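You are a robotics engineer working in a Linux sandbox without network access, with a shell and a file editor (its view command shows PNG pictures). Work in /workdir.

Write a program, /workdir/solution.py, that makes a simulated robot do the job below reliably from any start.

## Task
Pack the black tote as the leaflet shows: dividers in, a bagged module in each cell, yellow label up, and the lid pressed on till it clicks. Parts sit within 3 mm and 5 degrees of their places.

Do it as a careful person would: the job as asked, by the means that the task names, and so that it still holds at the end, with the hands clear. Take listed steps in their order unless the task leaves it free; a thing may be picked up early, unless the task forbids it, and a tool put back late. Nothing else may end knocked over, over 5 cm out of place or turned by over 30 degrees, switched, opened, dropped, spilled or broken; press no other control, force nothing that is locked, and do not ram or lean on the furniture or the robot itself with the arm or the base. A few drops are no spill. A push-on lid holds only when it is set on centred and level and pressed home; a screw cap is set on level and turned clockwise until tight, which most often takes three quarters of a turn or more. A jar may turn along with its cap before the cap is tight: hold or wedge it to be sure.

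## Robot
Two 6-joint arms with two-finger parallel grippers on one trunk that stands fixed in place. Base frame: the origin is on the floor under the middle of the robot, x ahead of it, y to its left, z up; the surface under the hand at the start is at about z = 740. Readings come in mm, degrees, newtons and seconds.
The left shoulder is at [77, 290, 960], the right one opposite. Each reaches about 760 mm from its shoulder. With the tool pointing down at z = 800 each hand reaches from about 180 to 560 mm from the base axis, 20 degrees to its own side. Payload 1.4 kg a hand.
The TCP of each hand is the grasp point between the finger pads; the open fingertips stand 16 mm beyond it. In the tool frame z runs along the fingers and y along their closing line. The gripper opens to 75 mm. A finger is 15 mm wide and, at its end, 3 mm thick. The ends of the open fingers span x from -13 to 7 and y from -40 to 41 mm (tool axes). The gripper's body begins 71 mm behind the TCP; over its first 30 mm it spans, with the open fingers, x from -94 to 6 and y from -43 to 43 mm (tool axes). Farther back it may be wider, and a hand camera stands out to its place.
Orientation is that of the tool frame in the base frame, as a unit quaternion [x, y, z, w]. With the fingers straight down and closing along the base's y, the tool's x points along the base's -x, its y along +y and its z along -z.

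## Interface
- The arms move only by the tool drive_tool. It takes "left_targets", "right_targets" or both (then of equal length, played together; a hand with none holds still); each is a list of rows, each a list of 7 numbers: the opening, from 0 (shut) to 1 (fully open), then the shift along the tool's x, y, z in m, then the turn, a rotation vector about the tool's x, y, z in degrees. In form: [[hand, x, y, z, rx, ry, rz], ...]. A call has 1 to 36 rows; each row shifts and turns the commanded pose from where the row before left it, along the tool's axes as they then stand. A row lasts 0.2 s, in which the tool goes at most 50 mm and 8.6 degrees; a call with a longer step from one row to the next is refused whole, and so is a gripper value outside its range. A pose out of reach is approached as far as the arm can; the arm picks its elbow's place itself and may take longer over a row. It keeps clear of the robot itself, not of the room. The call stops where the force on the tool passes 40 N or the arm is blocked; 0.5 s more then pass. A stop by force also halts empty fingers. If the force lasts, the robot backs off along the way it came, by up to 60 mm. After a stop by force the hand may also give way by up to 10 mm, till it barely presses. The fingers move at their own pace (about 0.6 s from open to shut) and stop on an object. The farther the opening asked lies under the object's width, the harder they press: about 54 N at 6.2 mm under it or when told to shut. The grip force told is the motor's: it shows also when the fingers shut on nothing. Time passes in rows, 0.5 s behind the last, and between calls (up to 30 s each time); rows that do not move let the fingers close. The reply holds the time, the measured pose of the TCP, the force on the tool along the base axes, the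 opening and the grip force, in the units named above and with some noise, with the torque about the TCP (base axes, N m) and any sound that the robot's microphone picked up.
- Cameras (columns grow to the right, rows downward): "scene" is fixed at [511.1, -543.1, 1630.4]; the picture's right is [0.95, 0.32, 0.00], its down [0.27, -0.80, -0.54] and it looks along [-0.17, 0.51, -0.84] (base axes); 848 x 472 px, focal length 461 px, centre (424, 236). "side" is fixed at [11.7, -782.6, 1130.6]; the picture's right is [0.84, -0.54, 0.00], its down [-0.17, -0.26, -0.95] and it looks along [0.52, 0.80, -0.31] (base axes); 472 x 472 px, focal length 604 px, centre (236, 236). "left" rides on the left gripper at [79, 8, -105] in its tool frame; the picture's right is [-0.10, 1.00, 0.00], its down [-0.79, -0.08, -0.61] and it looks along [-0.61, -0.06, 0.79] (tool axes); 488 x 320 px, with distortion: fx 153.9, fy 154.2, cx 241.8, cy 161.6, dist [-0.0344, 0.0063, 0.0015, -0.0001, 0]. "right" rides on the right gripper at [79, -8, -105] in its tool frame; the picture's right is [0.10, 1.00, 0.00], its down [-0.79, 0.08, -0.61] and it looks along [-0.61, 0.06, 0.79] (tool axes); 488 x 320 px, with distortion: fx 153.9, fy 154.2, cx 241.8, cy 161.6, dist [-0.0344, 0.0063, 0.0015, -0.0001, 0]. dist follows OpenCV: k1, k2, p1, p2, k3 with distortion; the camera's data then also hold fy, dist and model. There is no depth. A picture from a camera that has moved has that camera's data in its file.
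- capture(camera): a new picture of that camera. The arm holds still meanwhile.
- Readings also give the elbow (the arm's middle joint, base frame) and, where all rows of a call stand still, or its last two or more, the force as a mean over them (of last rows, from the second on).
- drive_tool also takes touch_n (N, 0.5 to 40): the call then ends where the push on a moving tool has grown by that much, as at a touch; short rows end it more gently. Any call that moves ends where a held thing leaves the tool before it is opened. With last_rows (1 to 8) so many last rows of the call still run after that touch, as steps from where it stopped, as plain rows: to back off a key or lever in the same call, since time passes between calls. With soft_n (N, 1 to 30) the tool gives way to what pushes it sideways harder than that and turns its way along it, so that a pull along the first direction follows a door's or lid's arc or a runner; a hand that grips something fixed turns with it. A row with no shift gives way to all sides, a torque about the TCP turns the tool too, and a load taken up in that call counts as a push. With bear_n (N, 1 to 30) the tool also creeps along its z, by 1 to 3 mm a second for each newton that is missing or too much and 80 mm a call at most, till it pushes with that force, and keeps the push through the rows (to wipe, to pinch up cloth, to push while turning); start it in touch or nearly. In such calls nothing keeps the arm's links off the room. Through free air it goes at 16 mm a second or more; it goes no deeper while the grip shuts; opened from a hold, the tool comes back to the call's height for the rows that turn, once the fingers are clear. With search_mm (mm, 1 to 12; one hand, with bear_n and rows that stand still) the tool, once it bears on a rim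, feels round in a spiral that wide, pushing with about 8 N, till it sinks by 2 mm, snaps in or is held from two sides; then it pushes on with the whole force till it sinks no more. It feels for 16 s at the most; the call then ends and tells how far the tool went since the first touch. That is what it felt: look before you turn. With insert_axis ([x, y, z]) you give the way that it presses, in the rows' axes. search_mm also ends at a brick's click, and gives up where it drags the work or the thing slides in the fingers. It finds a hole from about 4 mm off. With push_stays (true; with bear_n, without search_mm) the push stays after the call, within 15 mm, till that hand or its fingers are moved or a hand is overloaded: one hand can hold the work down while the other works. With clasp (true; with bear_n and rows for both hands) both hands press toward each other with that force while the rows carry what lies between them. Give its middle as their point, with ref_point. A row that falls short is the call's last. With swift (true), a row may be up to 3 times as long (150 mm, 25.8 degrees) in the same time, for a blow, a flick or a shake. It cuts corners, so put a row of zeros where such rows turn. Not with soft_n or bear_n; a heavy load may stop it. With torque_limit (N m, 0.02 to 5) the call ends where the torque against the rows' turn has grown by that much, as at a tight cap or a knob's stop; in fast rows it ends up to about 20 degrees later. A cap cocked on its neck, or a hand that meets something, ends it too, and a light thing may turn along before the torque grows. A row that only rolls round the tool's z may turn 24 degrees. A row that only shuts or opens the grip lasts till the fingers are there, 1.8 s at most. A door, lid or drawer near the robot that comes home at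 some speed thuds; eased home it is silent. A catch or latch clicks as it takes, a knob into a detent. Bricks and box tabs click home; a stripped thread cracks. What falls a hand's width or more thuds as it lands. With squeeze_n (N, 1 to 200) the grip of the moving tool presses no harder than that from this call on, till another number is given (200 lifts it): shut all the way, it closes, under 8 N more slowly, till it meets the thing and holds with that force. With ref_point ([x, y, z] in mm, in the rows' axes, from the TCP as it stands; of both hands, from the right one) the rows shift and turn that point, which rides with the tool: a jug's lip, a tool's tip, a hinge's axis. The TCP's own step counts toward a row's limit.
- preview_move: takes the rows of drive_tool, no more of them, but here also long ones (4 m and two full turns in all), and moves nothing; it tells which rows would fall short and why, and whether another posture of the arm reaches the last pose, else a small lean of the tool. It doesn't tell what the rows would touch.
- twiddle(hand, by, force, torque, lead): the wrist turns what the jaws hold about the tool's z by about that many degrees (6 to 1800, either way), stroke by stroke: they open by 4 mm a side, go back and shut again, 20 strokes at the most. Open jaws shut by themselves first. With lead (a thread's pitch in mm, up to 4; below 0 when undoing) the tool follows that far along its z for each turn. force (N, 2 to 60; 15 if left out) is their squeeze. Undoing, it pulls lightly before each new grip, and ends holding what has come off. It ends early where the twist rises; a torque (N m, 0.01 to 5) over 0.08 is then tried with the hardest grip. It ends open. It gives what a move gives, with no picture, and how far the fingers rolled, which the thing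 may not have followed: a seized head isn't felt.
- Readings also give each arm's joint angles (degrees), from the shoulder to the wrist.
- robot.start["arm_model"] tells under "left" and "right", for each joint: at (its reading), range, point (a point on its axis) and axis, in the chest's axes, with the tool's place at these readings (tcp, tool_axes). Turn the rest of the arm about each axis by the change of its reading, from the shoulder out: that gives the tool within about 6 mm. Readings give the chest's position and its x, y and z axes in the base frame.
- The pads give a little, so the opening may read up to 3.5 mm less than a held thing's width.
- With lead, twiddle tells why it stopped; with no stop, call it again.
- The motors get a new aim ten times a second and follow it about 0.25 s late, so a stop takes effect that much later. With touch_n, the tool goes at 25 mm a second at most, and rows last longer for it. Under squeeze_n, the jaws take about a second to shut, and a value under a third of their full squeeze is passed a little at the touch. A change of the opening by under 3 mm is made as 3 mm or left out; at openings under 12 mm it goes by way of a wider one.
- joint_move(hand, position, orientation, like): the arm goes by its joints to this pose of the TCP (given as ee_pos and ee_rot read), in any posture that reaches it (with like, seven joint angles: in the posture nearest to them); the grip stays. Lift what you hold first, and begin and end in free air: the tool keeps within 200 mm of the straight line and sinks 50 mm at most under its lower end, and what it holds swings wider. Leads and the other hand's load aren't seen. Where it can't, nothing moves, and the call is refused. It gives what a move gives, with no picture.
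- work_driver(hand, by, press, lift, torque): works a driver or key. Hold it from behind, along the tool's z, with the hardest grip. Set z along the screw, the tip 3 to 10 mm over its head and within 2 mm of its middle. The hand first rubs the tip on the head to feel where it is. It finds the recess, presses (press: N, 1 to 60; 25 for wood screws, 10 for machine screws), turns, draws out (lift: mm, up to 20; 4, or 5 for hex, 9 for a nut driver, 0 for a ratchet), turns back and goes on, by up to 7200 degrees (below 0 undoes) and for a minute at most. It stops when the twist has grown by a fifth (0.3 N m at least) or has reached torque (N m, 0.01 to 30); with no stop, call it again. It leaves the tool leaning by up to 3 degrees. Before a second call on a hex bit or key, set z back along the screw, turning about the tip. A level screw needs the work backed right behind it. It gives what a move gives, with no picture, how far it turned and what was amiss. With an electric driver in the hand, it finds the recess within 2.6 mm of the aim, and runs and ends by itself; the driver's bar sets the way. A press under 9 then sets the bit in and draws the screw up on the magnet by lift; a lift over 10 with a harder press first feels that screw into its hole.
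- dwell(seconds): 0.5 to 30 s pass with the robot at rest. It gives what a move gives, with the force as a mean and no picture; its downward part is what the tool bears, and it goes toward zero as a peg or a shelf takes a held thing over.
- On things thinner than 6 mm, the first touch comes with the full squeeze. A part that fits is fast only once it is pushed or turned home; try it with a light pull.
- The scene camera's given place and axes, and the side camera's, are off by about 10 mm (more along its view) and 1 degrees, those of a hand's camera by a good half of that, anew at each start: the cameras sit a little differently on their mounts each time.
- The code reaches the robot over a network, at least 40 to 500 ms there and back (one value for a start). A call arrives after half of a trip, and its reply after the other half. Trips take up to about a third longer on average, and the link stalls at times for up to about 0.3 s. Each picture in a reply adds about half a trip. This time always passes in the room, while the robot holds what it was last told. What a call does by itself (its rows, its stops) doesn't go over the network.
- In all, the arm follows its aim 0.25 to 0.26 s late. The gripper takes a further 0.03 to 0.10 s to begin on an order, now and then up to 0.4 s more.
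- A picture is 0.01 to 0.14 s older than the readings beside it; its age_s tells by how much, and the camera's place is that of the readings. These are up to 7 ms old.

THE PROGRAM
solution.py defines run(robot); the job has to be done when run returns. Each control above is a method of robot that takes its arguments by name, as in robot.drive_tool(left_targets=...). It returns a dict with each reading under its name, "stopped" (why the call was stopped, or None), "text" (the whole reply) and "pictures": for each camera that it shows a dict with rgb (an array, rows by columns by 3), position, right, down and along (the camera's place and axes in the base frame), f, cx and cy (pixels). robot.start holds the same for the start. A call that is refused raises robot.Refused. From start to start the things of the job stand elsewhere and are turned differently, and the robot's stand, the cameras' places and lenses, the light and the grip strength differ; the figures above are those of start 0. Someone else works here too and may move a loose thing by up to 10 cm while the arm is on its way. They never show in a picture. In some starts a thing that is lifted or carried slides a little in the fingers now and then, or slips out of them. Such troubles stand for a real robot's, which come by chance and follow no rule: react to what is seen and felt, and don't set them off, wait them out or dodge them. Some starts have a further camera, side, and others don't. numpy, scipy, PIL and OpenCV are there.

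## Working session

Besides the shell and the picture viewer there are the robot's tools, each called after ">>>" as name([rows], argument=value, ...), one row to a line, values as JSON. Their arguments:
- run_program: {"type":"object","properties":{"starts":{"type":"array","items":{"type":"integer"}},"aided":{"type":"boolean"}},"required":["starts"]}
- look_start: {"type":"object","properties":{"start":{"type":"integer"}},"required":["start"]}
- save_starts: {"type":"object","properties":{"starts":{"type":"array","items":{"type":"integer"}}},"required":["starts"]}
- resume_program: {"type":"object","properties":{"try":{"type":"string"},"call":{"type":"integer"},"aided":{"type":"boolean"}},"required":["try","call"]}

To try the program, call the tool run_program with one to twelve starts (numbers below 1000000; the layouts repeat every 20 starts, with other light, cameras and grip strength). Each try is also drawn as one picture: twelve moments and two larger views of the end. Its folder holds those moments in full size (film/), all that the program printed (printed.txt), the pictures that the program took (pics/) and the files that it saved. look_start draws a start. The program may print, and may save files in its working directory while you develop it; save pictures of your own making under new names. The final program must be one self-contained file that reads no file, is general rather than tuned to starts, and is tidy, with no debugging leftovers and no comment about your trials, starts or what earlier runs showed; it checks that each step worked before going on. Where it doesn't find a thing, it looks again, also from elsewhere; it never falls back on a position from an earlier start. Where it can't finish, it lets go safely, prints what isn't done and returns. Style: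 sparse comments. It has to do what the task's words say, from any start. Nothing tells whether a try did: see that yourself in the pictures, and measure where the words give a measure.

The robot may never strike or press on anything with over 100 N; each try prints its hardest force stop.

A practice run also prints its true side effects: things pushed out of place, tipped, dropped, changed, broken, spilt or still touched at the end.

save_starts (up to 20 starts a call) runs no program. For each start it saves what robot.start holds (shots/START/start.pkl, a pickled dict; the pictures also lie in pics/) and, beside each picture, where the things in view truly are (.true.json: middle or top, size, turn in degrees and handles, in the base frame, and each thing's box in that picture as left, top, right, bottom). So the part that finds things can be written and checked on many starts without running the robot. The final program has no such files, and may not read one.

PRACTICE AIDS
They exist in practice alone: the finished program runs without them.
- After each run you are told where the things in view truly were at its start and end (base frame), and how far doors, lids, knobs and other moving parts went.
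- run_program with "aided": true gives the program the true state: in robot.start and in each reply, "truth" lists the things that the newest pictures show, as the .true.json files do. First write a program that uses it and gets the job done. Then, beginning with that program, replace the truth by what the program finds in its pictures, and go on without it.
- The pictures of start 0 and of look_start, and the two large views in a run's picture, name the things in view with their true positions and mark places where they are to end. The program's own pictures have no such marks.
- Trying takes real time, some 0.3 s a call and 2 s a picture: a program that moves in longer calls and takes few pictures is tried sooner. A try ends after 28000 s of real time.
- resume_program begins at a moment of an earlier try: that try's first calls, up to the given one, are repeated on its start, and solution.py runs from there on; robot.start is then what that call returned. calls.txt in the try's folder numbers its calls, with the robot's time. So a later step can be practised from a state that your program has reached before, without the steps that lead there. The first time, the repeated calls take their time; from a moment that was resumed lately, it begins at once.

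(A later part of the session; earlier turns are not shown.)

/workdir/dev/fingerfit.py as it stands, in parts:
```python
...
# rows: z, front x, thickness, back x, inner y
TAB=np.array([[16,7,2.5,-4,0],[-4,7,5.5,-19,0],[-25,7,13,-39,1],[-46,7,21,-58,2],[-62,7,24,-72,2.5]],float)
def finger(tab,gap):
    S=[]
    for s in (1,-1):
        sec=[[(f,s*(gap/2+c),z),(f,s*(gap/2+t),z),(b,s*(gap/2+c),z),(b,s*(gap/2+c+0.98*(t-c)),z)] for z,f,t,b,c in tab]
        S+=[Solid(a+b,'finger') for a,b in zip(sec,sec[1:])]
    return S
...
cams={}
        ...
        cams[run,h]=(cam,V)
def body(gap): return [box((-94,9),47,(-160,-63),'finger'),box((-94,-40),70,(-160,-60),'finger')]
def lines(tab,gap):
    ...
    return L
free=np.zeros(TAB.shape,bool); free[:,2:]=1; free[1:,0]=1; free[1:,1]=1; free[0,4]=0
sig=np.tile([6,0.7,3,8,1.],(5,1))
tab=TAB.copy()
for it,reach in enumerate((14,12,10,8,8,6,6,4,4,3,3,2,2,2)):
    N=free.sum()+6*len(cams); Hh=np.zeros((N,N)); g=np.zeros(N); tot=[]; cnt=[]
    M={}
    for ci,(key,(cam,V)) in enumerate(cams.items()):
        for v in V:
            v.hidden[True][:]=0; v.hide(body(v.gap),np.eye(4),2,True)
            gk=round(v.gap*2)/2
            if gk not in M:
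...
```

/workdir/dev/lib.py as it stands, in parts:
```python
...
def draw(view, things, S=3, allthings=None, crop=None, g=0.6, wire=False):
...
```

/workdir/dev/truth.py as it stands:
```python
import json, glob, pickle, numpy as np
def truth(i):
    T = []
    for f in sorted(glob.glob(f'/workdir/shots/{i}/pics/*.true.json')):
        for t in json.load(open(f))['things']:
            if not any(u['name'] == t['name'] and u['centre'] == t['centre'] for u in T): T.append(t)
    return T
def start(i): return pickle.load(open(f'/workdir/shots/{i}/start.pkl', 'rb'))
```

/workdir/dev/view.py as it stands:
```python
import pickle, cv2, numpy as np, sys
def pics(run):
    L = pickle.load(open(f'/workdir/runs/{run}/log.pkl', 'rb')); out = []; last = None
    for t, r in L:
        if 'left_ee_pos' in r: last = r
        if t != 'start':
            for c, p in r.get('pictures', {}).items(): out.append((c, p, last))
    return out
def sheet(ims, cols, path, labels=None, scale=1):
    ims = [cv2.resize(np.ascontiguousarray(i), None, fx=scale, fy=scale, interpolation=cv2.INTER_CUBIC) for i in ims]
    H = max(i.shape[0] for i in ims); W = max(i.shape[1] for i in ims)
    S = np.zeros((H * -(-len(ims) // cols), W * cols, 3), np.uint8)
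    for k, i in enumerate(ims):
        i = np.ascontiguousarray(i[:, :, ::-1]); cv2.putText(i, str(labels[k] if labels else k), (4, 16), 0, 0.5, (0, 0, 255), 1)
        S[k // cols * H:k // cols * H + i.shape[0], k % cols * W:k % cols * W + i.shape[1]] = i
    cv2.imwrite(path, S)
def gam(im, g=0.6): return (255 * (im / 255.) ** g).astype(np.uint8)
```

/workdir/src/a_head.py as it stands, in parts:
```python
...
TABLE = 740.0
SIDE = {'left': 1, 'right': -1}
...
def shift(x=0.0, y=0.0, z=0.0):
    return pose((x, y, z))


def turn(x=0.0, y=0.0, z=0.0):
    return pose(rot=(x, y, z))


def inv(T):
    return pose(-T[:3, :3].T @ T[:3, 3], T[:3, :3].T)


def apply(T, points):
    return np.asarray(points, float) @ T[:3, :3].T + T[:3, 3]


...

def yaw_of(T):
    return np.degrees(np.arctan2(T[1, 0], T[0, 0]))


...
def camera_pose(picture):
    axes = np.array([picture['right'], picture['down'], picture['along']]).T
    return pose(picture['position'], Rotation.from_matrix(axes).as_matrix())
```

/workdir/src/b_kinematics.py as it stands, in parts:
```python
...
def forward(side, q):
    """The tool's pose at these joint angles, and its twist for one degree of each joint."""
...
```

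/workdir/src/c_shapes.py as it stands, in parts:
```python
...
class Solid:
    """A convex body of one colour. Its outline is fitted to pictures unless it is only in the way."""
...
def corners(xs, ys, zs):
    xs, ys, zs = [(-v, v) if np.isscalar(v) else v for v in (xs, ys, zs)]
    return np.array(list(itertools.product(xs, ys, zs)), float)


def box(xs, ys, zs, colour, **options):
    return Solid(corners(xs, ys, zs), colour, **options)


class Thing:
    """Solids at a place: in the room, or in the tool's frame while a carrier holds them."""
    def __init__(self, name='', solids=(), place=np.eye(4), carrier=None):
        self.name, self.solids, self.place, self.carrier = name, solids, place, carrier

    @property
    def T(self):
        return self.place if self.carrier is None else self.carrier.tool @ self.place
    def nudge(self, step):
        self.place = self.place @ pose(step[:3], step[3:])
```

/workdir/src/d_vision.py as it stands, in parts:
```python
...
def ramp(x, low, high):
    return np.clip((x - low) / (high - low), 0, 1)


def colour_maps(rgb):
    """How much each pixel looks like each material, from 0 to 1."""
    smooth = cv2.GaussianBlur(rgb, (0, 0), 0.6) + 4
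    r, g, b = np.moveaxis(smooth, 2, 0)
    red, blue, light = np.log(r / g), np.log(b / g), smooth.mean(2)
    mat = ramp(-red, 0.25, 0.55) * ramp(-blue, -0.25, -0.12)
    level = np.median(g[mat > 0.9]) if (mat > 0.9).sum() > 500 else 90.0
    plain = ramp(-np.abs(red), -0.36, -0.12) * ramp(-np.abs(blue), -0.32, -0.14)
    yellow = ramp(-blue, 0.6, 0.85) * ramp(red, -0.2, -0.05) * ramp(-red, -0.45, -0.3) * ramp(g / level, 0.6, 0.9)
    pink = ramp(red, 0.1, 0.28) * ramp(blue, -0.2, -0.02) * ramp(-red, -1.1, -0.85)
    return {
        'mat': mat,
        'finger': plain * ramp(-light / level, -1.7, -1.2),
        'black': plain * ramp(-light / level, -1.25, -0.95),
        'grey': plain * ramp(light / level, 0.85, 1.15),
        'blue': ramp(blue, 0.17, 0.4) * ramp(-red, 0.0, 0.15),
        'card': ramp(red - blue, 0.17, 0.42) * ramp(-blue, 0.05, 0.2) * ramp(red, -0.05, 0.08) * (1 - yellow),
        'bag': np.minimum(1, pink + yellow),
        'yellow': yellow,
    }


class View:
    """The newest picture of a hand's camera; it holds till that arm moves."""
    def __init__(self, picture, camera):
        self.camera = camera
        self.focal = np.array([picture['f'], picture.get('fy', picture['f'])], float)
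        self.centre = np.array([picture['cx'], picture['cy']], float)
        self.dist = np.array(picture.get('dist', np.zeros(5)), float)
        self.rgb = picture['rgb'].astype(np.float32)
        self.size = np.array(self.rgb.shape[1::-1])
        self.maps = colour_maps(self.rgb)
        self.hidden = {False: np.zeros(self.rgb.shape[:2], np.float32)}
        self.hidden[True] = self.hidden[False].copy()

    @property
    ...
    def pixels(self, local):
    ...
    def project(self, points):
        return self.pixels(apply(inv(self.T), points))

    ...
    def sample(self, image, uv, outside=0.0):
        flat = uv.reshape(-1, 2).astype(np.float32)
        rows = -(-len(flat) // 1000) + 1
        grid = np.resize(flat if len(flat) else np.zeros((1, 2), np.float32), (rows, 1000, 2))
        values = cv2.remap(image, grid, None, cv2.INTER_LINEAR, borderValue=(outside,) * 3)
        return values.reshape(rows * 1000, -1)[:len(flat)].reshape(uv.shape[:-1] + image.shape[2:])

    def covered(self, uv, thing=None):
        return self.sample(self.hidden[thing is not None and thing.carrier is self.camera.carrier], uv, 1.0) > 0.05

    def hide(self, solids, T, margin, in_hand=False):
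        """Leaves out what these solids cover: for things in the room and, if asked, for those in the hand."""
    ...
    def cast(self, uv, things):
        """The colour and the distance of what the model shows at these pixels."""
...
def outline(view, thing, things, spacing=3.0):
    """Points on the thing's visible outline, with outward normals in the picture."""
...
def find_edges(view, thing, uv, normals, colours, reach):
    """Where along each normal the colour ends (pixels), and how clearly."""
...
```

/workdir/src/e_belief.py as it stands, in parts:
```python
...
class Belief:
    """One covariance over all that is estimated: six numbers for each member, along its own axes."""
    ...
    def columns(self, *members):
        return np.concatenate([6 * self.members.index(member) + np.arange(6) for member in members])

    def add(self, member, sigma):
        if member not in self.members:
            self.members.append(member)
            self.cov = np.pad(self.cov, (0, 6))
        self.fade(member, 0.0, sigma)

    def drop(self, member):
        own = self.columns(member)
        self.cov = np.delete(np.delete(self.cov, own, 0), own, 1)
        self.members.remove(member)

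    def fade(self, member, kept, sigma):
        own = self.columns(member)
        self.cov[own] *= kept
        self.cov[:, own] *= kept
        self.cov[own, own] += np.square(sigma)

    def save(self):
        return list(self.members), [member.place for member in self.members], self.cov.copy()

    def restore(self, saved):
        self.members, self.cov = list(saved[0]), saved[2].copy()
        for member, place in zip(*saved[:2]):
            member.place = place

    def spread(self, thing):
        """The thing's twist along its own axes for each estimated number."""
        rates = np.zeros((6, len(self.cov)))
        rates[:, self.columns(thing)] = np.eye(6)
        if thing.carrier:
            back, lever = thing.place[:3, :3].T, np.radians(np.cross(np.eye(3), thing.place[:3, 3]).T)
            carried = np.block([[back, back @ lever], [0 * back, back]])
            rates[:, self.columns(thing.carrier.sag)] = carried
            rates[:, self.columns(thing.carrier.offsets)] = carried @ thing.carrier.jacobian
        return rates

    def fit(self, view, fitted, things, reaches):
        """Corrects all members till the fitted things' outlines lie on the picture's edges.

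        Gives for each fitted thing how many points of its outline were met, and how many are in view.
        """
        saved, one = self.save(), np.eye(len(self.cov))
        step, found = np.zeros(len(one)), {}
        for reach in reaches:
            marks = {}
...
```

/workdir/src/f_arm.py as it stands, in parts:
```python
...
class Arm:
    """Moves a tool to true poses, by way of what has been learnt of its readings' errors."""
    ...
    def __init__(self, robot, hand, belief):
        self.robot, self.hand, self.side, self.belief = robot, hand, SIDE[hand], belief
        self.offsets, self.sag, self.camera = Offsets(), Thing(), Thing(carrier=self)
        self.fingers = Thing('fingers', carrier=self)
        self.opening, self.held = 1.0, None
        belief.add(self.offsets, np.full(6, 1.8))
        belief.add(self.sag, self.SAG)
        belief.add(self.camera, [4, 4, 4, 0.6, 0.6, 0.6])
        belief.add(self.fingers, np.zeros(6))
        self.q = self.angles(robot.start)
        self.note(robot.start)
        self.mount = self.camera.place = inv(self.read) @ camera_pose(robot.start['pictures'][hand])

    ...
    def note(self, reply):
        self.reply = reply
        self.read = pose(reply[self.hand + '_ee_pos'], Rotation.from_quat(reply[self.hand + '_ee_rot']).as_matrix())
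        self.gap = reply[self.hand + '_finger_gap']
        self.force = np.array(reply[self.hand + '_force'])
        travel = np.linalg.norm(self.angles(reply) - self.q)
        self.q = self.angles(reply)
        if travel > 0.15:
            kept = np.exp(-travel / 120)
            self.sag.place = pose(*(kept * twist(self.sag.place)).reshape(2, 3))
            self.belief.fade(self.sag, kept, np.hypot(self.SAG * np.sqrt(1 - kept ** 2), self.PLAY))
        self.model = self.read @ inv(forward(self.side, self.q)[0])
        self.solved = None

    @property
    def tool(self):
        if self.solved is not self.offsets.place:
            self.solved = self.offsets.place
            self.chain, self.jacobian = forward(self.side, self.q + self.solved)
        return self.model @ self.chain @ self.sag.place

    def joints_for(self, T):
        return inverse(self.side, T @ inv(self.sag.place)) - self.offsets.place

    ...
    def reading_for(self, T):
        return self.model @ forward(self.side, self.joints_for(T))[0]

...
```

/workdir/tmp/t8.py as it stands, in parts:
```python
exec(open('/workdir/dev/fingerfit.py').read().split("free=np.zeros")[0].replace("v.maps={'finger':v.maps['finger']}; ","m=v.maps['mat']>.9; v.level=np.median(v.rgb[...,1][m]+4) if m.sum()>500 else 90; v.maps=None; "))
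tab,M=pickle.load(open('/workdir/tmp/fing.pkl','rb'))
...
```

```bash
cd /workdir && python3 - <<'E'
s=open('src/d_vision.py').read()
s=s.replace("'finger': plain * ramp(-light / level, -1.7, -1.2),","'finger': ramp(-np.abs(red + 0.1), -0.45, -0.2) * ramp(-np.abs(blue), -0.32, -0.14) * ramp(-light / level, -1.7, -0.8),")
open('src/d_vision.py','w').write(s)
s=open('dev/fingerfit.py').read()
s=s.replace("return [box((-94,9),47,(-160,-63),'finger'),box((-94,-40),70,(-160,-60),'finger')]","return [box((-94,9),90,(-160,-60),'finger')]")
s=s.replace("TAB=np.array([[16,7,2.5,-4,0],[-4,7,5.5,-19,0],[-25,7,13,-39,1],[-46,7,21,-58,2],[-62,7,24,-72,2.5]],float)","TAB=np.array([[16,7,2.7,-3.1,0],[2,7,5.4,-15,0],[-13,7,8.5,-30,1],[-44,7,22,-58,2.7],[-62,7,25.5,-73,2.7]],float)")
s=s.replace("free[1:,0]=1","free[1:4,0]=1").replace("(14,12,10,8,8,6,6,4,4,3,3,2,2,2)","(4,4,3,3,3,2,2,2)")
s=s.replace("tab=TAB.copy()\n","""tab=TAB.copy()
for key,(cam,V) in cams.items():
    G=np.array(list(itertools.product(np.arange(-14,15,2.),np.arange(-10,11,2.),np.arange(-14,15,2.)))); sc=0
    for v in V[:2]:
        v.hide(body(0),np.eye(4),2,True); f=Thing('f',finger(tab,v.gap),carrier=cam.carrier); Pp,Nn,C=outline(v,f,[f])
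        uv=v.project(Pp-G[:,None]); m=v.maps['finger']; sc=sc+(v.sample(m,uv-1.5*Nn)-v.sample(m,uv+1.5*Nn)).mean(1)
    cam.place=shift(*G[sc.argmax()])@cam.place; print(key,G[sc.argmax()],sc.max().round(2))
""")
open('dev/fingerfit.py','w').write(s)
E
time python3 dev/fingerfit.py | cut -c1-90
```

```text
('006_start17', 'left') [  8.  -2. -10.] 1.4
('006_start17', 'right') [ 6.  2. -4.] 1.28
('006_start19', 'left') [0. 2. 0.] 1.56
('006_start19', 'right') [-2.  0.  0.] 1.41
('006_start12', 'left') [-8.  6.  0.] 1.73
('006_start12', 'right') [-2. -2.  0.] 1.42
('006_start5', 'left') [ 4.  2. -2.] 1.74
('006_start5', 'right') [-4.  0. 10.] 1.47
('005_start7', 'left') [ 6. -4.  0.] 1.13
('005_start7', 'right') [ 0. -2.  4.] 0.94
('005_start11', 'left') [-4. -4.  6.] 0.96
('005_start11', 'right') [ 4. -2.  0.] 1.17
('005_start27', 'left') [ 8. -4.  4.] 1.17
('005_start27', 'right') [-2.  4. 10.] 1.15
4 0.58 [0.52 0.65 0.77 0.86]
4 0.45 [0.61 0.73 0.81 0.91]
3 0.43 [0.62 0.74 0.84 0.92]
3 0.41 [0.63 0.74 0.84 0.92]
3 0.4 [0.63 0.74 0.84 0.93]
2 0.4 [0.62 0.74 0.85 0.93]
2 0.39 [0.61 0.73 0.84 0.92]
2 0.39 [0.61 0.74 0.85 0.92]
[[ 16.     7.     2.58  -3.15   0.  ]
 [  4.65   6.5    5.37 -13.04  -0.26]
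 [ -8.83   6.53   7.38 -25.42   0.51]
 [-42.81   6.78  21.36 -57.54   2.98]
 [-62.     7.34  27.29 -73.     2.69]]
('006_start17', 'left') [  7.46  -1.83 -11.     0.11   0.04   0.05]
('006_start17', 'right') [ 6.49  1.64 -6.5  -0.04 -0.03 -0.18]
('006_start19', 'left') [ 0.16  1.99 -0.45  0.12 -0.07  0.1 ]
('006_start19', 'right') [-2.21 -0.29  0.6   0.25 -0.11 -0.17]
('006_start12', 'left') [-8.89  6.01  1.63 -0.16 -0.04  0.26]
('006_start12', 'right') [-1.2  -2.88 -2.13 -0.15  0.06  0.  ]
('006_start5', 'left') [ 4.15  2.89 -2.01  0.35 -0.18  0.13]
('006_start5', 'right') [-4.25 -0.65  8.65 -0.13  0.3  -0.1 ]
('005_start7', 'left') [ 6.94 -4.04 -4.43  0.17  0.18  0.21]
('005_start7', 'right') [ 0.49 -2.81  0.45 -0.48  0.02  0.39]
('005_start11', 'left') [-3.46 -3.12  5.53  0.25 -0.23  0.05]
('005_start11', 'right') [ 4.15 -2.07 -0.51 -0.02  0.04  0.02]
('005_start27', 'left') [ 7.01 -3.53  3.12 -0.    0.19  0.29]
('005_start27', 'right') [-2.67  3.45  9.02 -0.58  0.2  -0.03]
[ 1.01 -0.37  0.14 -0.02  0.03  0.07] [4.91 2.98 5.29 0.26 0.15 0.16]
real	0m24.589s
user	0m24.542s
sys	0m0.284s
```

View /workdir/tmp/z.png

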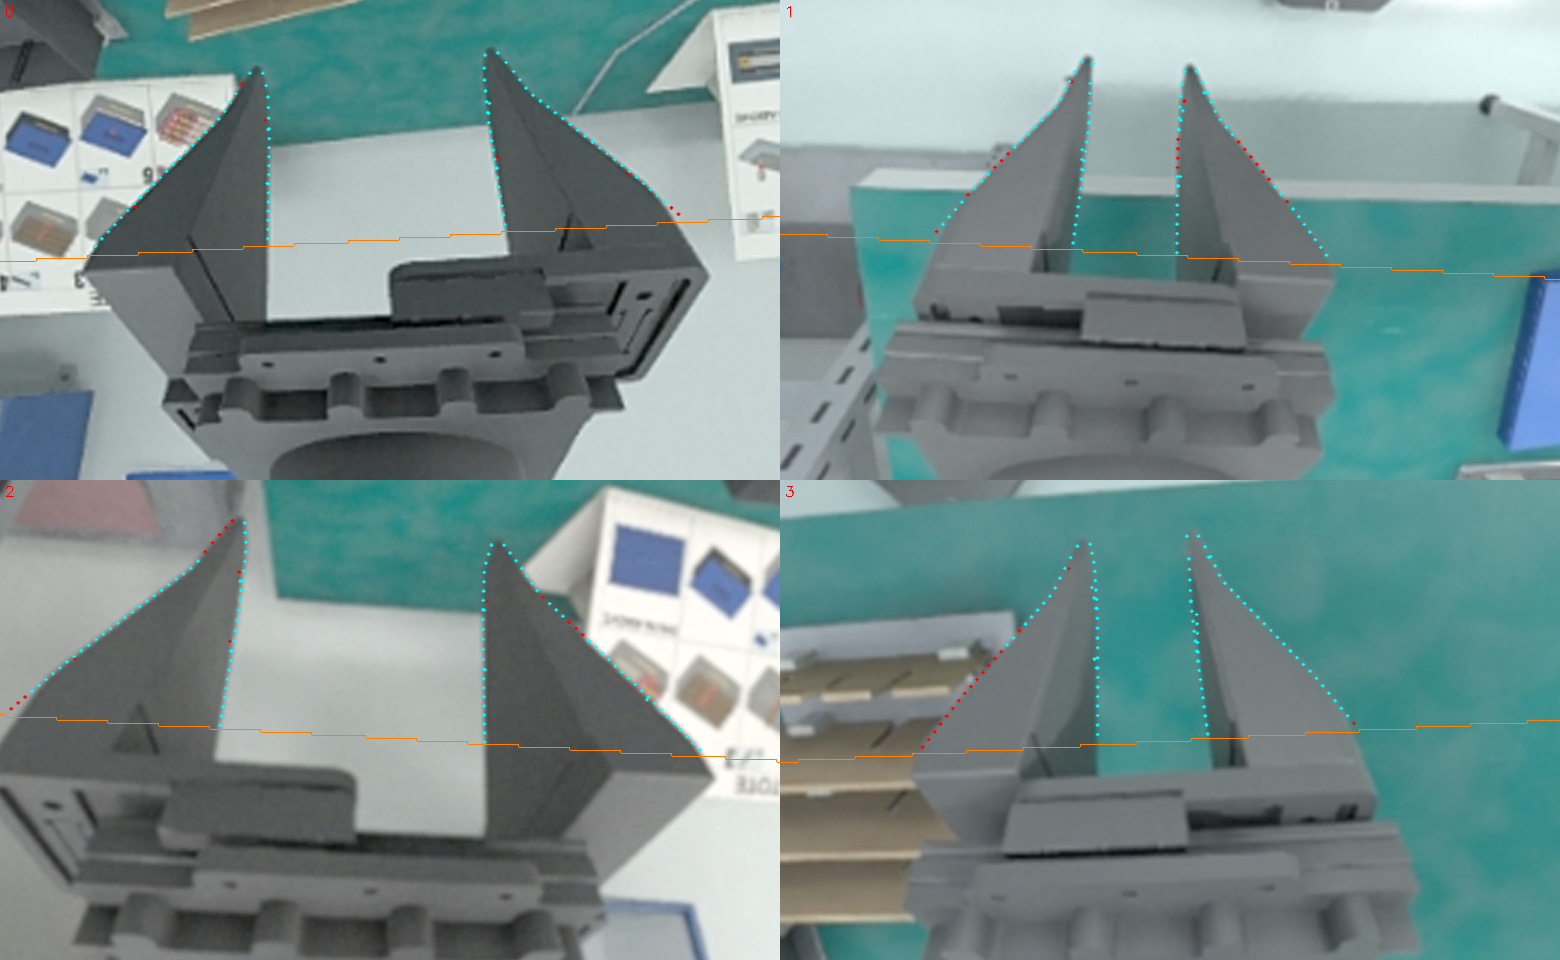

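```bash
cd /workdir && python3 - <<'E'
exec(open('/workdir/dev/lib.py').read())
for hold,names in (('bag holder',['bagged module']),('divider holder',['short divider','long divider'])):
    A=[]
    for i in range(20):
        T=truth(i); H=[t for t in T if t['name']==hold]
        if not H: continue
        W=inv(shift(*H[0]['centre'])@turn(z=H[0]['yaw']))
        L=sorted([tuple(apply(W,t['centre'])[:2])+((t['yaw']-H[0]['yaw']+90)%180-90,t['tilt']) for t in T if t['name'] in names],key=lambda p:(round(p[0]/50),p[1]))
        A.append(L)
    A=np.array([a for a in A if len(a)==len(A[0])]); print(len(A)); print(np.hstack([A.mean(0),A.std(0)]))
E
cat > src/c_things.py <<'E'


def moved(solids, T):
    return [Solid(apply(T, s.points), s.colour, s.outline, s.opaque) for s in solids]


def card(length):
    points = np.vstack([corners(length / 2, 1.5, (22, 52)), corners(length / 2 - 3.5, 1.5, (0,))])
    return [Solid(points, 'card')]


def bagged_module(radius=4.3):
    cut = 0.29 * radius
    insets = [*itertools.permutations((0, radius, radius)), *itertools.permutations((cut, cut, radius))]
    points = np.vstack([corners(39 - a, 10.5 - b, (c, 58 - c)) for a, b, c in set(insets)])
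    return [Solid(points, 'bag'), box(21.2, 4.3, (57.99, 58.05), 'yellow')]


def finger_pair(gap):
    # z, thickness, back edge's x, inner face's y
    sections = [(16, 2.6, -3.2, 0), (4.6, 5.3, -13, -0.2), (-8.8, 7.4, -25.4, 0.5), (-42.8, 21.3, -57.5, 3), (-64, 27, -75, 3)]
    solids = []
    for side in (1, -1):
        rings = [corners((back, 6.7), side * (gap / 2 + np.array([inner, thick])), (z,)) for z, thick, back, inner in sections]
        solids += [Solid(np.vstack(pair), 'finger', outline=k < 3) for k, pair in enumerate(zip(rings, rings[1:]))]
    return solids


# Origins lie in the middle of the underside, with x along the length.
RIM, CARD_TOP = TABLE + 71, TABLE + 58
TOTE = ([box(92.1, 62.6, (3, 71), 'black', opaque=False)]
        + [box((89.5 * s, 92 * s), 62.5, (3, 71), 'black', outline=False) for s in (1, -1)]
        + [box(92, (60.3 * s, 62.5 * s), (3, 71), 'black', outline=False) for s in (1, -1)]
        + [box(92, 62.5, (3, 5.5), 'black', outline=False)])
NEST = [box(107.6, 78.3, (0, 3), 'grey')]
LID = [box(96, 67, (0, 12.3), 'blue'), box(30, 5, (12.3, 37), 'blue', outline=False)]
CARD_HOLDER = [box(68.5, 72.5, (0, 6), 'grey')] + [box((36 * s, 50 * s), 62, (6, 22), 'grey', outline=False) for s in (1, -1)]
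BAG_HOLDER = [box(101, 101, (0, 5), 'black')] + [box(95, (y - 14, y + 14), (5, 15), 'black', outline=False) for y in (-81, -27, 27, 81)]
SHORT_CARD, LONG_CARD, MODULE = card(119), card(177), bagged_module()
PALM = [box((-94, 9), 60, (-170, -60), 'finger')]
E
python3 - <<'E'
s=open('/workdir/src/e_belief.py').read()
s=s[:s.index('    def fit(')]+'''    def misses(self, view, thing, points, normals, target):
        """Pixels from an outline to the edges, and their rates for each estimated number."""
        to_camera = inv(view.T) @ thing.T
        local = apply(to_camera, points)
        uv = view.pixels(local)
        slope = np.stack([((view.pixels(local + 0.01 * e) - uv) * normals).sum(1) for e in np.eye(3)], 1) * 100
        own = slope @ to_camera[:3, :3]
        rates = np.hstack([-slope, -np.radians(np.cross(local, slope)), own, np.radians(np.cross(points, own))])
        return ((target - uv) * normals).sum(1), rates @ np.vstack([self.spread(view.camera), self.spread(thing)])

    def fit(self, view, fitted, things):
        """Corrects all members till the fitted things' outlines lie on the picture's edges.

        Gives for each fitted thing how many points of its outline were met, and how many are in view.
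        """
        saved, one = self.save(), np.eye(len(self.cov))
        step, reaches, found = np.zeros(len(one)), {}, dict.fromkeys(fitted, (0, 0))
        normal = 0 * one
        while not reaches or max(reaches.values()) > 2:
            marks = {}
            for thing in fitted:
                points, normals, colours = outline(view, thing, things)
                if len(points) < 4:
                    reaches[thing], found[thing] = 2, (0, 0)
                    continue
                uv = view.project(apply(thing.T, points))
                if thing in reaches:
                    reaches[thing] = max(2, int(0.65 * reaches[thing]))
                else:
                    rates = self.misses(view, thing, points, normals, uv)[1]
                    reaches[thing] = int(np.clip(3 + 2.5 * np.sqrt((rates @ self.cov * rates).sum(1).mean()), 3, 22))
                offset, weight = find_edges(view, thing, uv, normals, colours, reaches[thing])
                marks[thing] = points, normals, uv + offset[:, None] * normals, weight
            for tightness in (0.5, 0.25, 0.15):
                normal, pull = 0 * one, np.zeros(len(one))
                for thing, (points, normals, target, weight) in marks.items():
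                    miss, rates = self.misses(view, thing, points, normals, target)
                    scale = max(0.5, tightness * reaches[thing])
                    trust = weight / (1 + (miss / scale) ** 2) ** 2 / (2 * scale) ** 2 / (1 + weight.sum() / 80)
                    normal += rates.T @ (rates * trust[:, None])
                    pull += rates.T @ (trust * miss)
                    found[thing] = int(((weight > 0.3) & (np.abs(miss) < 1.2)).sum()), len(miss)
                step = self.cov @ np.linalg.solve(one + normal @ self.cov, pull + normal @ step)
                self.restore(saved)
                for member, own in zip(self.members, step.reshape(-1, 6)):
                    member.nudge(own)
        self.cov = np.linalg.solve(one + self.cov @ normal, self.cov)
        self.cov = (self.cov + self.cov.T) / 2
        return found
'''
open('/workdir/src/e_belief.py','w').write(s)
E
cat >> src/d_vision.py <<'E'


def best_shift(view, thing, things, shifts, spread):
    """The shift, along the room's axes, that best lays the thing's outline on the ends of its colours."""
    points, normals, colours = outline(view, thing, things, 4.0)
    if len(points) < 8:
        return 0.0, shifts[0]
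    points = apply(thing.T, points)
    normals = normals * np.maximum(1.5, spread * view.focal[0] / np.linalg.norm(points - view.T[:3, 3], axis=1))[:, None]
    uv, score = view.project(points + shifts[:, None]), np.zeros(len(shifts))
    for colour in set(colours):
        own = colours == colour
        for across, sign in ((-1, 1), (-0.5, 1), (0.5, -1), (1, -1)):
            score += sign * view.sample(view.maps[colour], uv[:, own] + across * normals[own]).sum(1)
    return score.max() / (2 * len(points) + 10), shifts[score.argmax()]


def patches(view, colour, z, radius, known, count):
    """Places at height z with a patch of this colour and size that no known thing accounts for."""
    cell = radius / 8
    grid = np.stack(np.meshgrid(np.arange(120, 760, cell), np.arange(-640, 640, cell), [z], indexing='ij'), -1)[:, :, 0]
    uv = view.project(grid)
    value = view.sample(view.maps[colour], uv) * ~view.covered(uv)
    lit = value > 0.2
    value[lit] *= view.cast(uv[lit], known)[0] == ''
    score = cv2.GaussianBlur(value, (0, 0), 5) - cv2.GaussianBlur(value, (0, 0), 12)
    peaks = np.argwhere((score == cv2.dilate(score, np.ones((11, 11)))) & (score > 0.05))
    return [grid[i, j] for i, j in sorted(peaks, key=lambda peak: -score[tuple(peak)])[:count]]
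E
python3 - <<'E'
import pickle
L=pickle.load(open('/workdir/runs/006_start5/log.pkl','rb'))
print(L[3][1]['text'][:700]); print(L[3][1]['left_ee_rot'])
for t,r in L:
    if t!='start' and t[0]=='capture': p=r['pictures']['left']; print(r.keys(), p['right'].tolist(), p['position'].tolist()); break
E
```

```text
20
[[-52.   -81.08   0.     0.     0.62   0.52   0.     0.  ]
 [-52.02 -27.1    0.     0.     0.4    0.5    0.     0.  ]
 [-52.02  26.91   0.     0.     0.36   0.5    0.     0.  ]
 [-52.1   80.92   0.     0.     0.53   0.5    0.     0.  ]
 [ 52.08 -80.98   0.     0.     0.61   0.56   0.     0.  ]
 [ 51.95 -27.12   0.     0.     0.46   0.46   0.     0.  ]
 [ 51.89  27.01   0.     0.     0.41   0.43   0.     0.  ]
 [ 51.87  80.98   0.     0.     0.5    0.4    0.     0.  ]]
19
[[  0.37 -55.92   0.     4.     0.52   0.38   0.     0.  ]
 [  0.22 -16.91   0.     3.     0.5    0.42   0.     0.  ]
 [  0.15  19.11   0.     3.     0.44   0.32   0.     0.  ]
 [  0.1   55.05   0.     3.     0.44   0.37   0.     0.  ]]
t: 4.6
left_ee_pos: [328.4, 168.7, 1024.0]
left_ee_rot: [0.002, 0.996, -0.009, 0.089]
left_force: [-2.0, 1.8, -2.1]
left_wrist_torque: [0.0, -0.03, -0.02]
left_finger_gap: 75.0
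left_finger_force: 0.0
left_joint angles: [24.5, 6.4, 0.0, 86.9, 77.0, 93.3, 24.0]
left_elbow: [104.9, 280.0, 1222.0]
right_ee_pos: [219.2, -400.9, 980.1]
right_ee_rot: [-0.001, 1.0, 0.001, -0.005]
right_force: [0.4, -1.6, -0.7]
right_wrist_torque: [0.0, 0.02, 0.03]
right_finger_gap: 75.0
right_finger_force: 0.0
right_joint angles: [-26.3, -9.3, 0.0, 113.2, 76.7, 90.2, -26.4]
right_elbow: [39.9, -290.0, 1221.1]
left joints allow a turn about the tool's z of: [150.0, -90.0]
chest position: [0.0, -0.1, 959.9]
chest axes
[0.002, 0.996, -0.009, 0.089]
dict_keys(['stopped', 'text', 'taken', 'truth', 'pictures']) [0.0938, 0.9955, 0.015] [234.2, 178.1, 1109.4]
```

```bash
cd /workdir && python3 - <<'E'
s=open('src/c_shapes.py').read()
s=s.replace('''        self.name, self.solids, self.place, self.carrier = name, solids, place, carrier
''','''        self.name, self.solids, self.place, self.carrier = name, solids, place, carrier
        self.holder, self.seat = self, np.eye(4)  # what it stands in, and where in that
        self.leeway = np.array([1.0, 1.0, 0.0, 0.0, 0.0, 0.6])
''')
open('src/c_shapes.py','w').write(s)
s=open('src/f_arm.py').read()
s=s.replace("belief.add(self.camera, [4, 4, 4, 0.6, 0.6, 0.6])","belief.add(self.camera, [4, 4, 6, 0.5, 0.5, 0.5])")
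s=s.replace('''        self.model = self.read @ inv(forward(self.side, self.q)[0])
        self.solved = None
''','''        self.bare, self.solved = inv(forward(self.side, self.q)[0]), None
''')
s=s.replace("return self.model @ self.chain @ self.sag.place","return self.read @ self.bare @ self.chain @ self.sag.place")
s=s.replace("return self.model @ forward(self.side, self.joints_for(T))[0]","return self.read @ self.bare @ forward(self.side, self.joints_for(T))[0]")
s+='''
    def picture(self):
        picture = self.robot.capture(camera=self.hand)['pictures'][self.hand]
        self.read = camera_pose(picture) @ inv(self.mount)
        self.fingers.solids = finger_pair(self.gap)
        return self.masked(View(picture, self.camera))

    def masked(self, view):
        view.hidden = {key: np.zeros(view.rgb.shape[:2], np.float32) for key in (False, True)}
        view.hide(PALM, self.tool, 3, in_hand=True)
        view.hide(self.fingers.solids, self.tool, 2)
        if self.held:
            view.hide(self.held.solids, self.held.T, 4)
        return view

    def find_fingers(self, view):
        """Learns from the fingers' outline how the camera sits on the hand."""
        steps = np.arange(-16, 16.1, 2)
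        shifts = corners(steps, steps[2:-2], steps) @ self.tool[:3, :3].T
        best = best_shift(view, self.fingers, [self.fingers], shifts, 1.5)[1]
        self.camera.place = shift(*-best @ self.tool[:3, :3]) @ self.camera.place
        self.belief.add(self.camera, [2, 2, 3, 0.5, 0.5, 0.5])
        found = self.belief.fit(self.masked(view), [self.fingers], [self.fingers])
        self.masked(view)
        return share(found[self.fingers]) > 0.45
'''
open('src/f_arm.py','w').write(s)
s=open('src/d_vision.py').read()
s=s.replace('''        self.hidden = {False: np.zeros(self.rgb.shape[:2], np.float32)}
        self.hidden[True] = self.hidden[False].copy()
''','''        self.hidden = {}
''')
open('src/d_vision.py','w').write(s)
E
cat >> src/e_belief.py <<'E'


def share(found):
    return found[0] / max(found[1], 12)
E
cat > src/g_scene.py <<'E'


# ---------------------------------------------------------------- what is where

def part(name, solids, holder, seat, leeway):
    thing = Thing(name, solids)
    thing.holder, thing.seat, thing.leeway = holder, seat, np.array(leeway, float)
    return thing


class Scene:
    def __init__(self, robot):
        self.belief = Belief()
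        self.arms = [Arm(robot, hand, self.belief) for hand in SIDE]
        self.nest, self.lid = Thing('nest', NEST), Thing('lid', LID)
        self.card_holder, self.bag_holder = Thing('divider holder', CARD_HOLDER), Thing('bag holder', BAG_HOLDER)
        self.tote = part('tote', TOTE, self.nest, np.eye(4), [1, 1, 0, 0, 0, 0.5])
        upright = [1, 1, 0.2, 2.5, 0.1, 0.6]
        self.short = part('short divider', SHORT_CARD, self.card_holder, shift(0, -54.2, 6) @ turn(x=3.7), upright)
        self.longs = [part('long divider', LONG_CARD, self.card_holder, shift(0, y - 0.2, 6) @ turn(x=-3), upright)
                      for y in (-18, 18, 54)]
        self.modules = [part('module', MODULE, self.bag_holder, shift(x, y, 5), [1, 1, 0.2, 0.4, 0.1, 0.8])
                        for x in (-52, 52) for y in (-81, -27, 27, 81)]
        self.all = [self.nest, self.tote, self.lid, self.card_holder, self.short, *self.longs, self.bag_holder, *self.modules]
        # colour, height and radius of the patch by which each is found
        self.patch = {self.lid: ('blue', 12, 80), self.nest: ('black', 45, 75),
                      self.card_holder: ('card', 40, 65), self.bag_holder: ('bag', 45, 95)}

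    @property
    def known(self):
        return [thing for thing in self.all if thing in self.belief.members]

    def put(self, thing, place, sigma, carrier=None):
        thing.place, thing.carrier = place, carrier
        self.belief.add(thing, sigma)

    def fit(self, view, fitted):
        fingers = view.camera.carrier.fingers
        return self.belief.fit(view, [fingers, *fitted], [fingers, *dict.fromkeys(self.known + fitted)])

    def read(self, view):
        """Corrects all known things by a picture, except those that it does not bear out."""
        for thing in self.known:
            self.belief.fade(thing, 1.0, 0.15 * thing.leeway)
        saved = self.belief.save()
        found = self.fit(view, self.known)
        sound = [thing for thing in self.known if share(found[thing]) > 0.3]
        if any(found[thing][0] > 5 for thing in self.known if thing not in sound):
            self.belief.restore(saved)
            found.update(self.fit(view, sound))
        return found

    def search(self, view, base, yaws=np.arange(0, 360, 7.5)):
        """Finds a thing, with all that stands in it, anywhere in a picture."""
        members = [thing for thing in self.all if thing.holder is base]
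        group = Thing(solids=[solid for thing in members for solid in moved(thing.solids, thing.seat)])
        others = [thing for thing in self.known if thing not in members]
        colour, height, radius = self.patch[base]
        steps = np.arange(-40, 41, 5)
        guesses = []
        for x, y, _ in patches(view, colour, TABLE + height, radius, others, 2):
            for yaw in yaws:
                group.place = shift(x, y, TABLE) @ turn(z=yaw)
                score, best = best_shift(view, group, [group, *others], corners(steps, steps, (0,)), 5)
                guesses.append((score, shift(*best) @ group.place))
            if max(guess[0] for guess in guesses) > 0.5:
                break
        saved, outcomes = self.belief.save(), []
        for score, place in sorted(guesses, key=lambda guess: -guess[0])[:4]:
            for thing in members:
                if thing in self.belief.members:
                    self.belief.drop(thing)
            self.put(group, place, [20, 20, 0, 0, 0, 6])
            found = self.fit(view, [group])[group]
            outcomes.append((found[0] / (found[1] + 15), group.place, self.belief.save()))
            self.belief.restore(saved)
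            log('search', base.name, score, place[:2, 3], yaw_of(place), found)  # dev
        if not outcomes or max(outcome[0] for outcome in outcomes) < 0.45:
            return False
        _, place, state = max(outcomes, key=lambda outcome: outcome[0])
        self.belief.restore(state)
        for thing in members:
            self.put(thing, place @ thing.seat, 0.7 * thing.leeway)
            self.belief.tie(thing, group)
        self.belief.drop(group)
        return True
E
python3 - <<'E'
s=open('/workdir/src/e_belief.py').read()
s=s.replace('''    def save(self):''','''    def tie(self, thing, base):
        """Lets a thing share the doubt about what it stands in."""
        mix = np.eye(len(self.cov))
        mix[np.ix_(self.columns(thing), self.columns(base))] = lever(inv(base.place) @ thing.place)
        self.cov = mix @ self.cov @ mix.T

    def save(self):''')
s=s.replace('''            back, lever = thing.place[:3, :3].T, np.radians(np.cross(np.eye(3), thing.place[:3, 3]).T)
            carried = np.block([[back, back @ lever], [0 * back, back]])
''','''            carried = lever(thing.place)
''')
open('/workdir/src/e_belief.py','w').write(s)
s=open('/workdir/src/a_head.py').read()
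s=s.replace('''def yaw_of''','''def lever(T):
    """Turns a small twist of a frame into that of one fixed at T in it."""
    back, arm = T[:3, :3].T, np.radians(np.cross(np.eye(3), T[:3, 3]).T)
    return np.block([[back, back @ arm], [0 * back, back]])


def yaw_of''')
open('/workdir/src/a_head.py','w').write(s)
s=open('/workdir/dev/lib.py').read()
s+='''
def log(*a): print(*[round(x, 2) if isinstance(x, float) else x for x in a])
class Fake:
    def __init__(s, run):
        s.L = pickle.load(open(f'/workdir/runs/{run}/log.pkl', 'rb')); s.start = s.L[0][1]
    def capture(s, camera): return s.now
    def shots(s, sc):
        for t, r in s.L[1:]:
            if 'left_ee_pos' in r:
                for a in sc.arms: a.note(r)
            elif r.get('pictures'):
                s.now = r; yield [a for a in sc.arms if a.hand in r['pictures']][0]
'''
open('/workdir/dev/lib.py','w').write(s)
E
cat > tmp/t9.py <<'E'
exec(open('/workdir/dev/lib.py').read()); import time
ims=[]
for run in sys.argv[1:]:
    F=Fake(run); sc=Scene(F); done=set()
    for k,a in enumerate(F.shots(sc)):
        if k not in (0,1,8,9): continue
        t=time.time(); v=a.picture()
        if a not in done: print(a.find_fingers(v),a.camera.place[:3,3]-a.mount[:3,3]); done.add(a)
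        if sc.known: sc.read(v)
        for b in sc.patch:
            if b not in sc.known and (b is not sc.bag_holder or a.side<0): 
                ok=sc.search(v,b,np.arange(0,360 if b is sc.card_holder else 180,7.5))
        f=sc.read(v); print(k,round(time.time()-t,1),[f[t] for t in sc.known])
        if k in (0,8): ims.append(draw(v,sc.known+[a.fingers],S=2,crop=(0,0,488,220)))
    print([(b.name,b.T[:2,3],round(yaw_of(b.T),1)) for b in sc.patch],[a.offsets.place for a in sc.arms])
sheet(ims,2,'/workdir/tmp/z.png')
E
python3 tmp/t9.py 006_start17 006_start19 | cut -c1-260
```

```text
True [ 10.52  -1.53 -14.23]
search lid 0.71 [395. -65.] 97.5 (79, 79)
search lid 0.49 [400. -60.] 105.0 (79, 79)
search lid 0.31 [420. -30.] 7.5 (38, 81)
search lid 0.26 [390. -70.] 90.0 (79, 79)
search nest 0.27 [588.75 -75.  ] 90.0 (48, 56)
search nest 0.27 [613.75 -85.  ] 7.5 (31, 45)
search nest 0.24 [608.75 -80.  ] 15.0 (23, 50)
search nest 0.24 [623.75 -95.  ] 0.0 (32, 46)
search divider holder 0.37 [543.75 220.  ] -82.5 (67, 72)
search divider holder 0.3 [543.75 225.  ] -75.0 (65, 71)
search divider holder 0.28 [543.75 225.  ] 97.5 (47, 69)
search divider holder 0.25 [543.75 215.  ] -90.0 (61, 74)
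0 3.0 [(31, 33), (19, 23), (79, 79), (24, 25), (12, 16), (11, 11), (6, 6), (13, 13)]
1 0.4 [(28, 46), (37, 47), (61, 76), (28, 28), (17, 20), (10, 13), (5, 6), (22, 24)]
True [ 6.65  3.32 -8.23]
search bag holder 0.25 [ 587.5  -409.38] 105.0 (60, 109)
search bag holder 0.19 [ 587.5  -414.38] 97.5 (61, 108)
search bag holder 0.17 [ 587.5  -409.38] 15.0 (39, 114)
search bag holder 0.17 [ 587.5  -414.38] 7.5 (31, 109)
8 3.1 [(32, 38), (17, 35), (84, 84), (22, 24), (4, 7), (7, 9), (4, 6), (19, 22), (27, 31), (0, 0), (4, 13), (8, 16), (9, 19), (0, 0), (0, 0), (2, 10), (10, 17)]
9 0.8 [(36, 47), (40, 75), (78, 111), (31, 37), (6, 11), (9, 13), (4, 11), (24, 26), (29, 38), (8, 9), (4, 13), (12, 18), (12, 25), (9, 17), (8, 14), (8, 15), (12, 21)]
[('lid', array([397.93, -72.52]), np.float64(97.0)), ('nest', array([581.29, -71.39]), np.float64(90.0)), ('divider holder', array([544.82, 221.59]), np.float64(-81.6)), ('bag holder', array([ 577.94, -409.39]), np.float64(100.7))] [array([-0.23, -0.9 , -0.07,
True [0.09 1.88 0.18]
search lid 0.51 [290.  50.] 90.0 (77, 77)
search lid 0.4 [265.  80.] 0.0 (30, 61)
search lid 0.38 [300.  45.] 82.5 (78, 80)
search lid 0.28 [285.  50.] 97.5 (78, 79)
search nest 0.55 [480.62  71.25] 90.0 (89, 103)
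search nest 0.41 [510.62  96.25] 0.0 (49, 86)
search nest 0.33 [475.62  76.25] 97.5 (92, 102)
search nest 0.33 [475.62  71.25] 82.5 (91, 102)
search divider holder 0.29 [365.62 278.12] 90.0 (151, 239)
search divider holder 0.27 [325.62 278.12] -90.0 (101, 211)
search divider holder 0.17 [ 431.25 -237.5 ] 60.0 (29, 116)
search divider holder 0.15 [325.62 283.12] -82.5 (87, 215)
0 3.7 [(44, 49), (44, 53), (72, 73), (9, 38), (0, 35), (41, 52), (46, 55), (48, 59)]
1 0.7 [(50, 61), (91, 107), (47, 48), (7, 29), (0, 45), (56, 70), (37, 52), (0, 0)]
True [-3.35 -0.09  0.56]
search bag holder 0.52 [ 393.12 -212.5 ] 60.0 (244, 325)
search bag holder 0.26 [ 388.12 -212.5 ] 150.0 (120, 308)
search bag holder 0.19 [ 383.12 -212.5 ] 67.5 (242, 325)
search bag holder 0.15 [ 393.12 -222.5 ] 52.5 (244, 325)
8 2.8 [(33, 42), (49, 70), (87, 117), (1, 45), (0, 24), (30, 40), (40, 48), (29, 36), (67, 79), (25, 31), (11, 18), (33, 47), (33, 42), (16, 25), (15, 21), (23, 33), (26, 32)]
9 0.8 [(49, 63), (75, 92), (31, 31), (0, 0), (0, 0), (0, 0), (0, 0), (0, 0), (35, 37), (25, 33), (38, 41), (35, 35), (0, 0), (22, 28), (22, 29), (47, 50), (43, 46)]
[('lid', array([279.51,  62.48]), np.float64(90.9)), ('nest', array([476.59,  82.08]), np.float64(90.0)), ('divider holder', array([357.88, 286.62]), np.float64(90.9)), ('bag holder', array([ 386.68, -209.17]), np.float64(60.0))] [array([-0.33, -0.57,  0.54,  
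```

View /workdir/tmp/z.png

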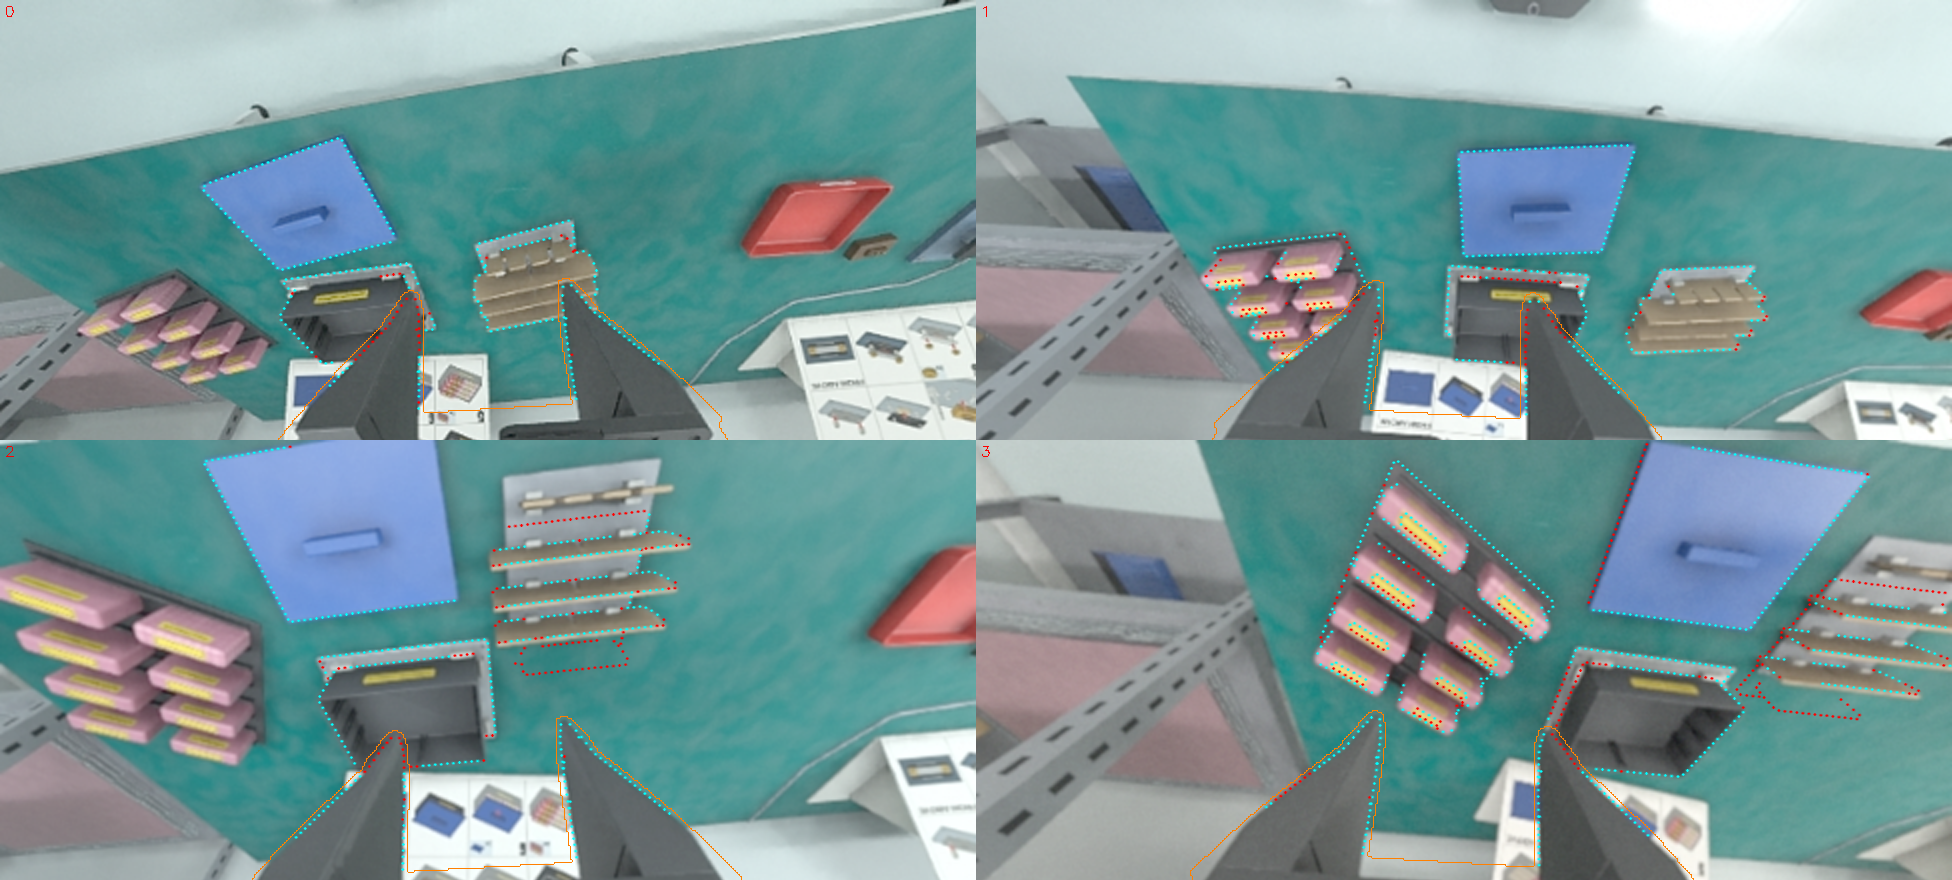

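```bash
cd /workdir && cat > tmp/t10.py <<'E'
exec(open('/workdir/dev/lib.py').read()); import time
F=Fake('006_start19'); sc=Scene(F); a=next(F.shots(sc)); v=a.picture(); a.find_fingers(v)
log=lambda *a:0
sc.search(v,sc.lid); sc.search(v,sc.nest)
members = [thing for thing in sc.all if thing.holder is sc.card_holder]
group = Thing(solids=[solid for thing in members for solid in moved(thing.solids, thing.seat)])
sc.put(group,shift(325.6,278,740)@turn(z=-90),[20,20,0,0,0,6]); c=(230,0,360,115)
ims=[draw(v,[group],S=5,crop=c)]
print(sc.fit(v,[group])[group],group.place[:3,3]); ims.append(draw(v,[group],S=5,crop=c))
m=(np.dstack([v.maps['card'],v.maps['mat'],v.maps['grey']])*255).astype(np.uint8)[c[1]:c[3],c[0]:c[2]]
ims.append(cv2.resize(m,None,fx=5,fy=5)); print(v.rgb[15,258],v.rgb[40,280],v.rgb[40,380])
sheet(ims,3,'/workdir/tmp/z.png')
E
python3 tmp/t10.py
```

```text
(102, 211) [325.53 275.47 740.  ]
[39. 91. 90.] [110. 122. 129.] [ 48. 117. 114.]
```

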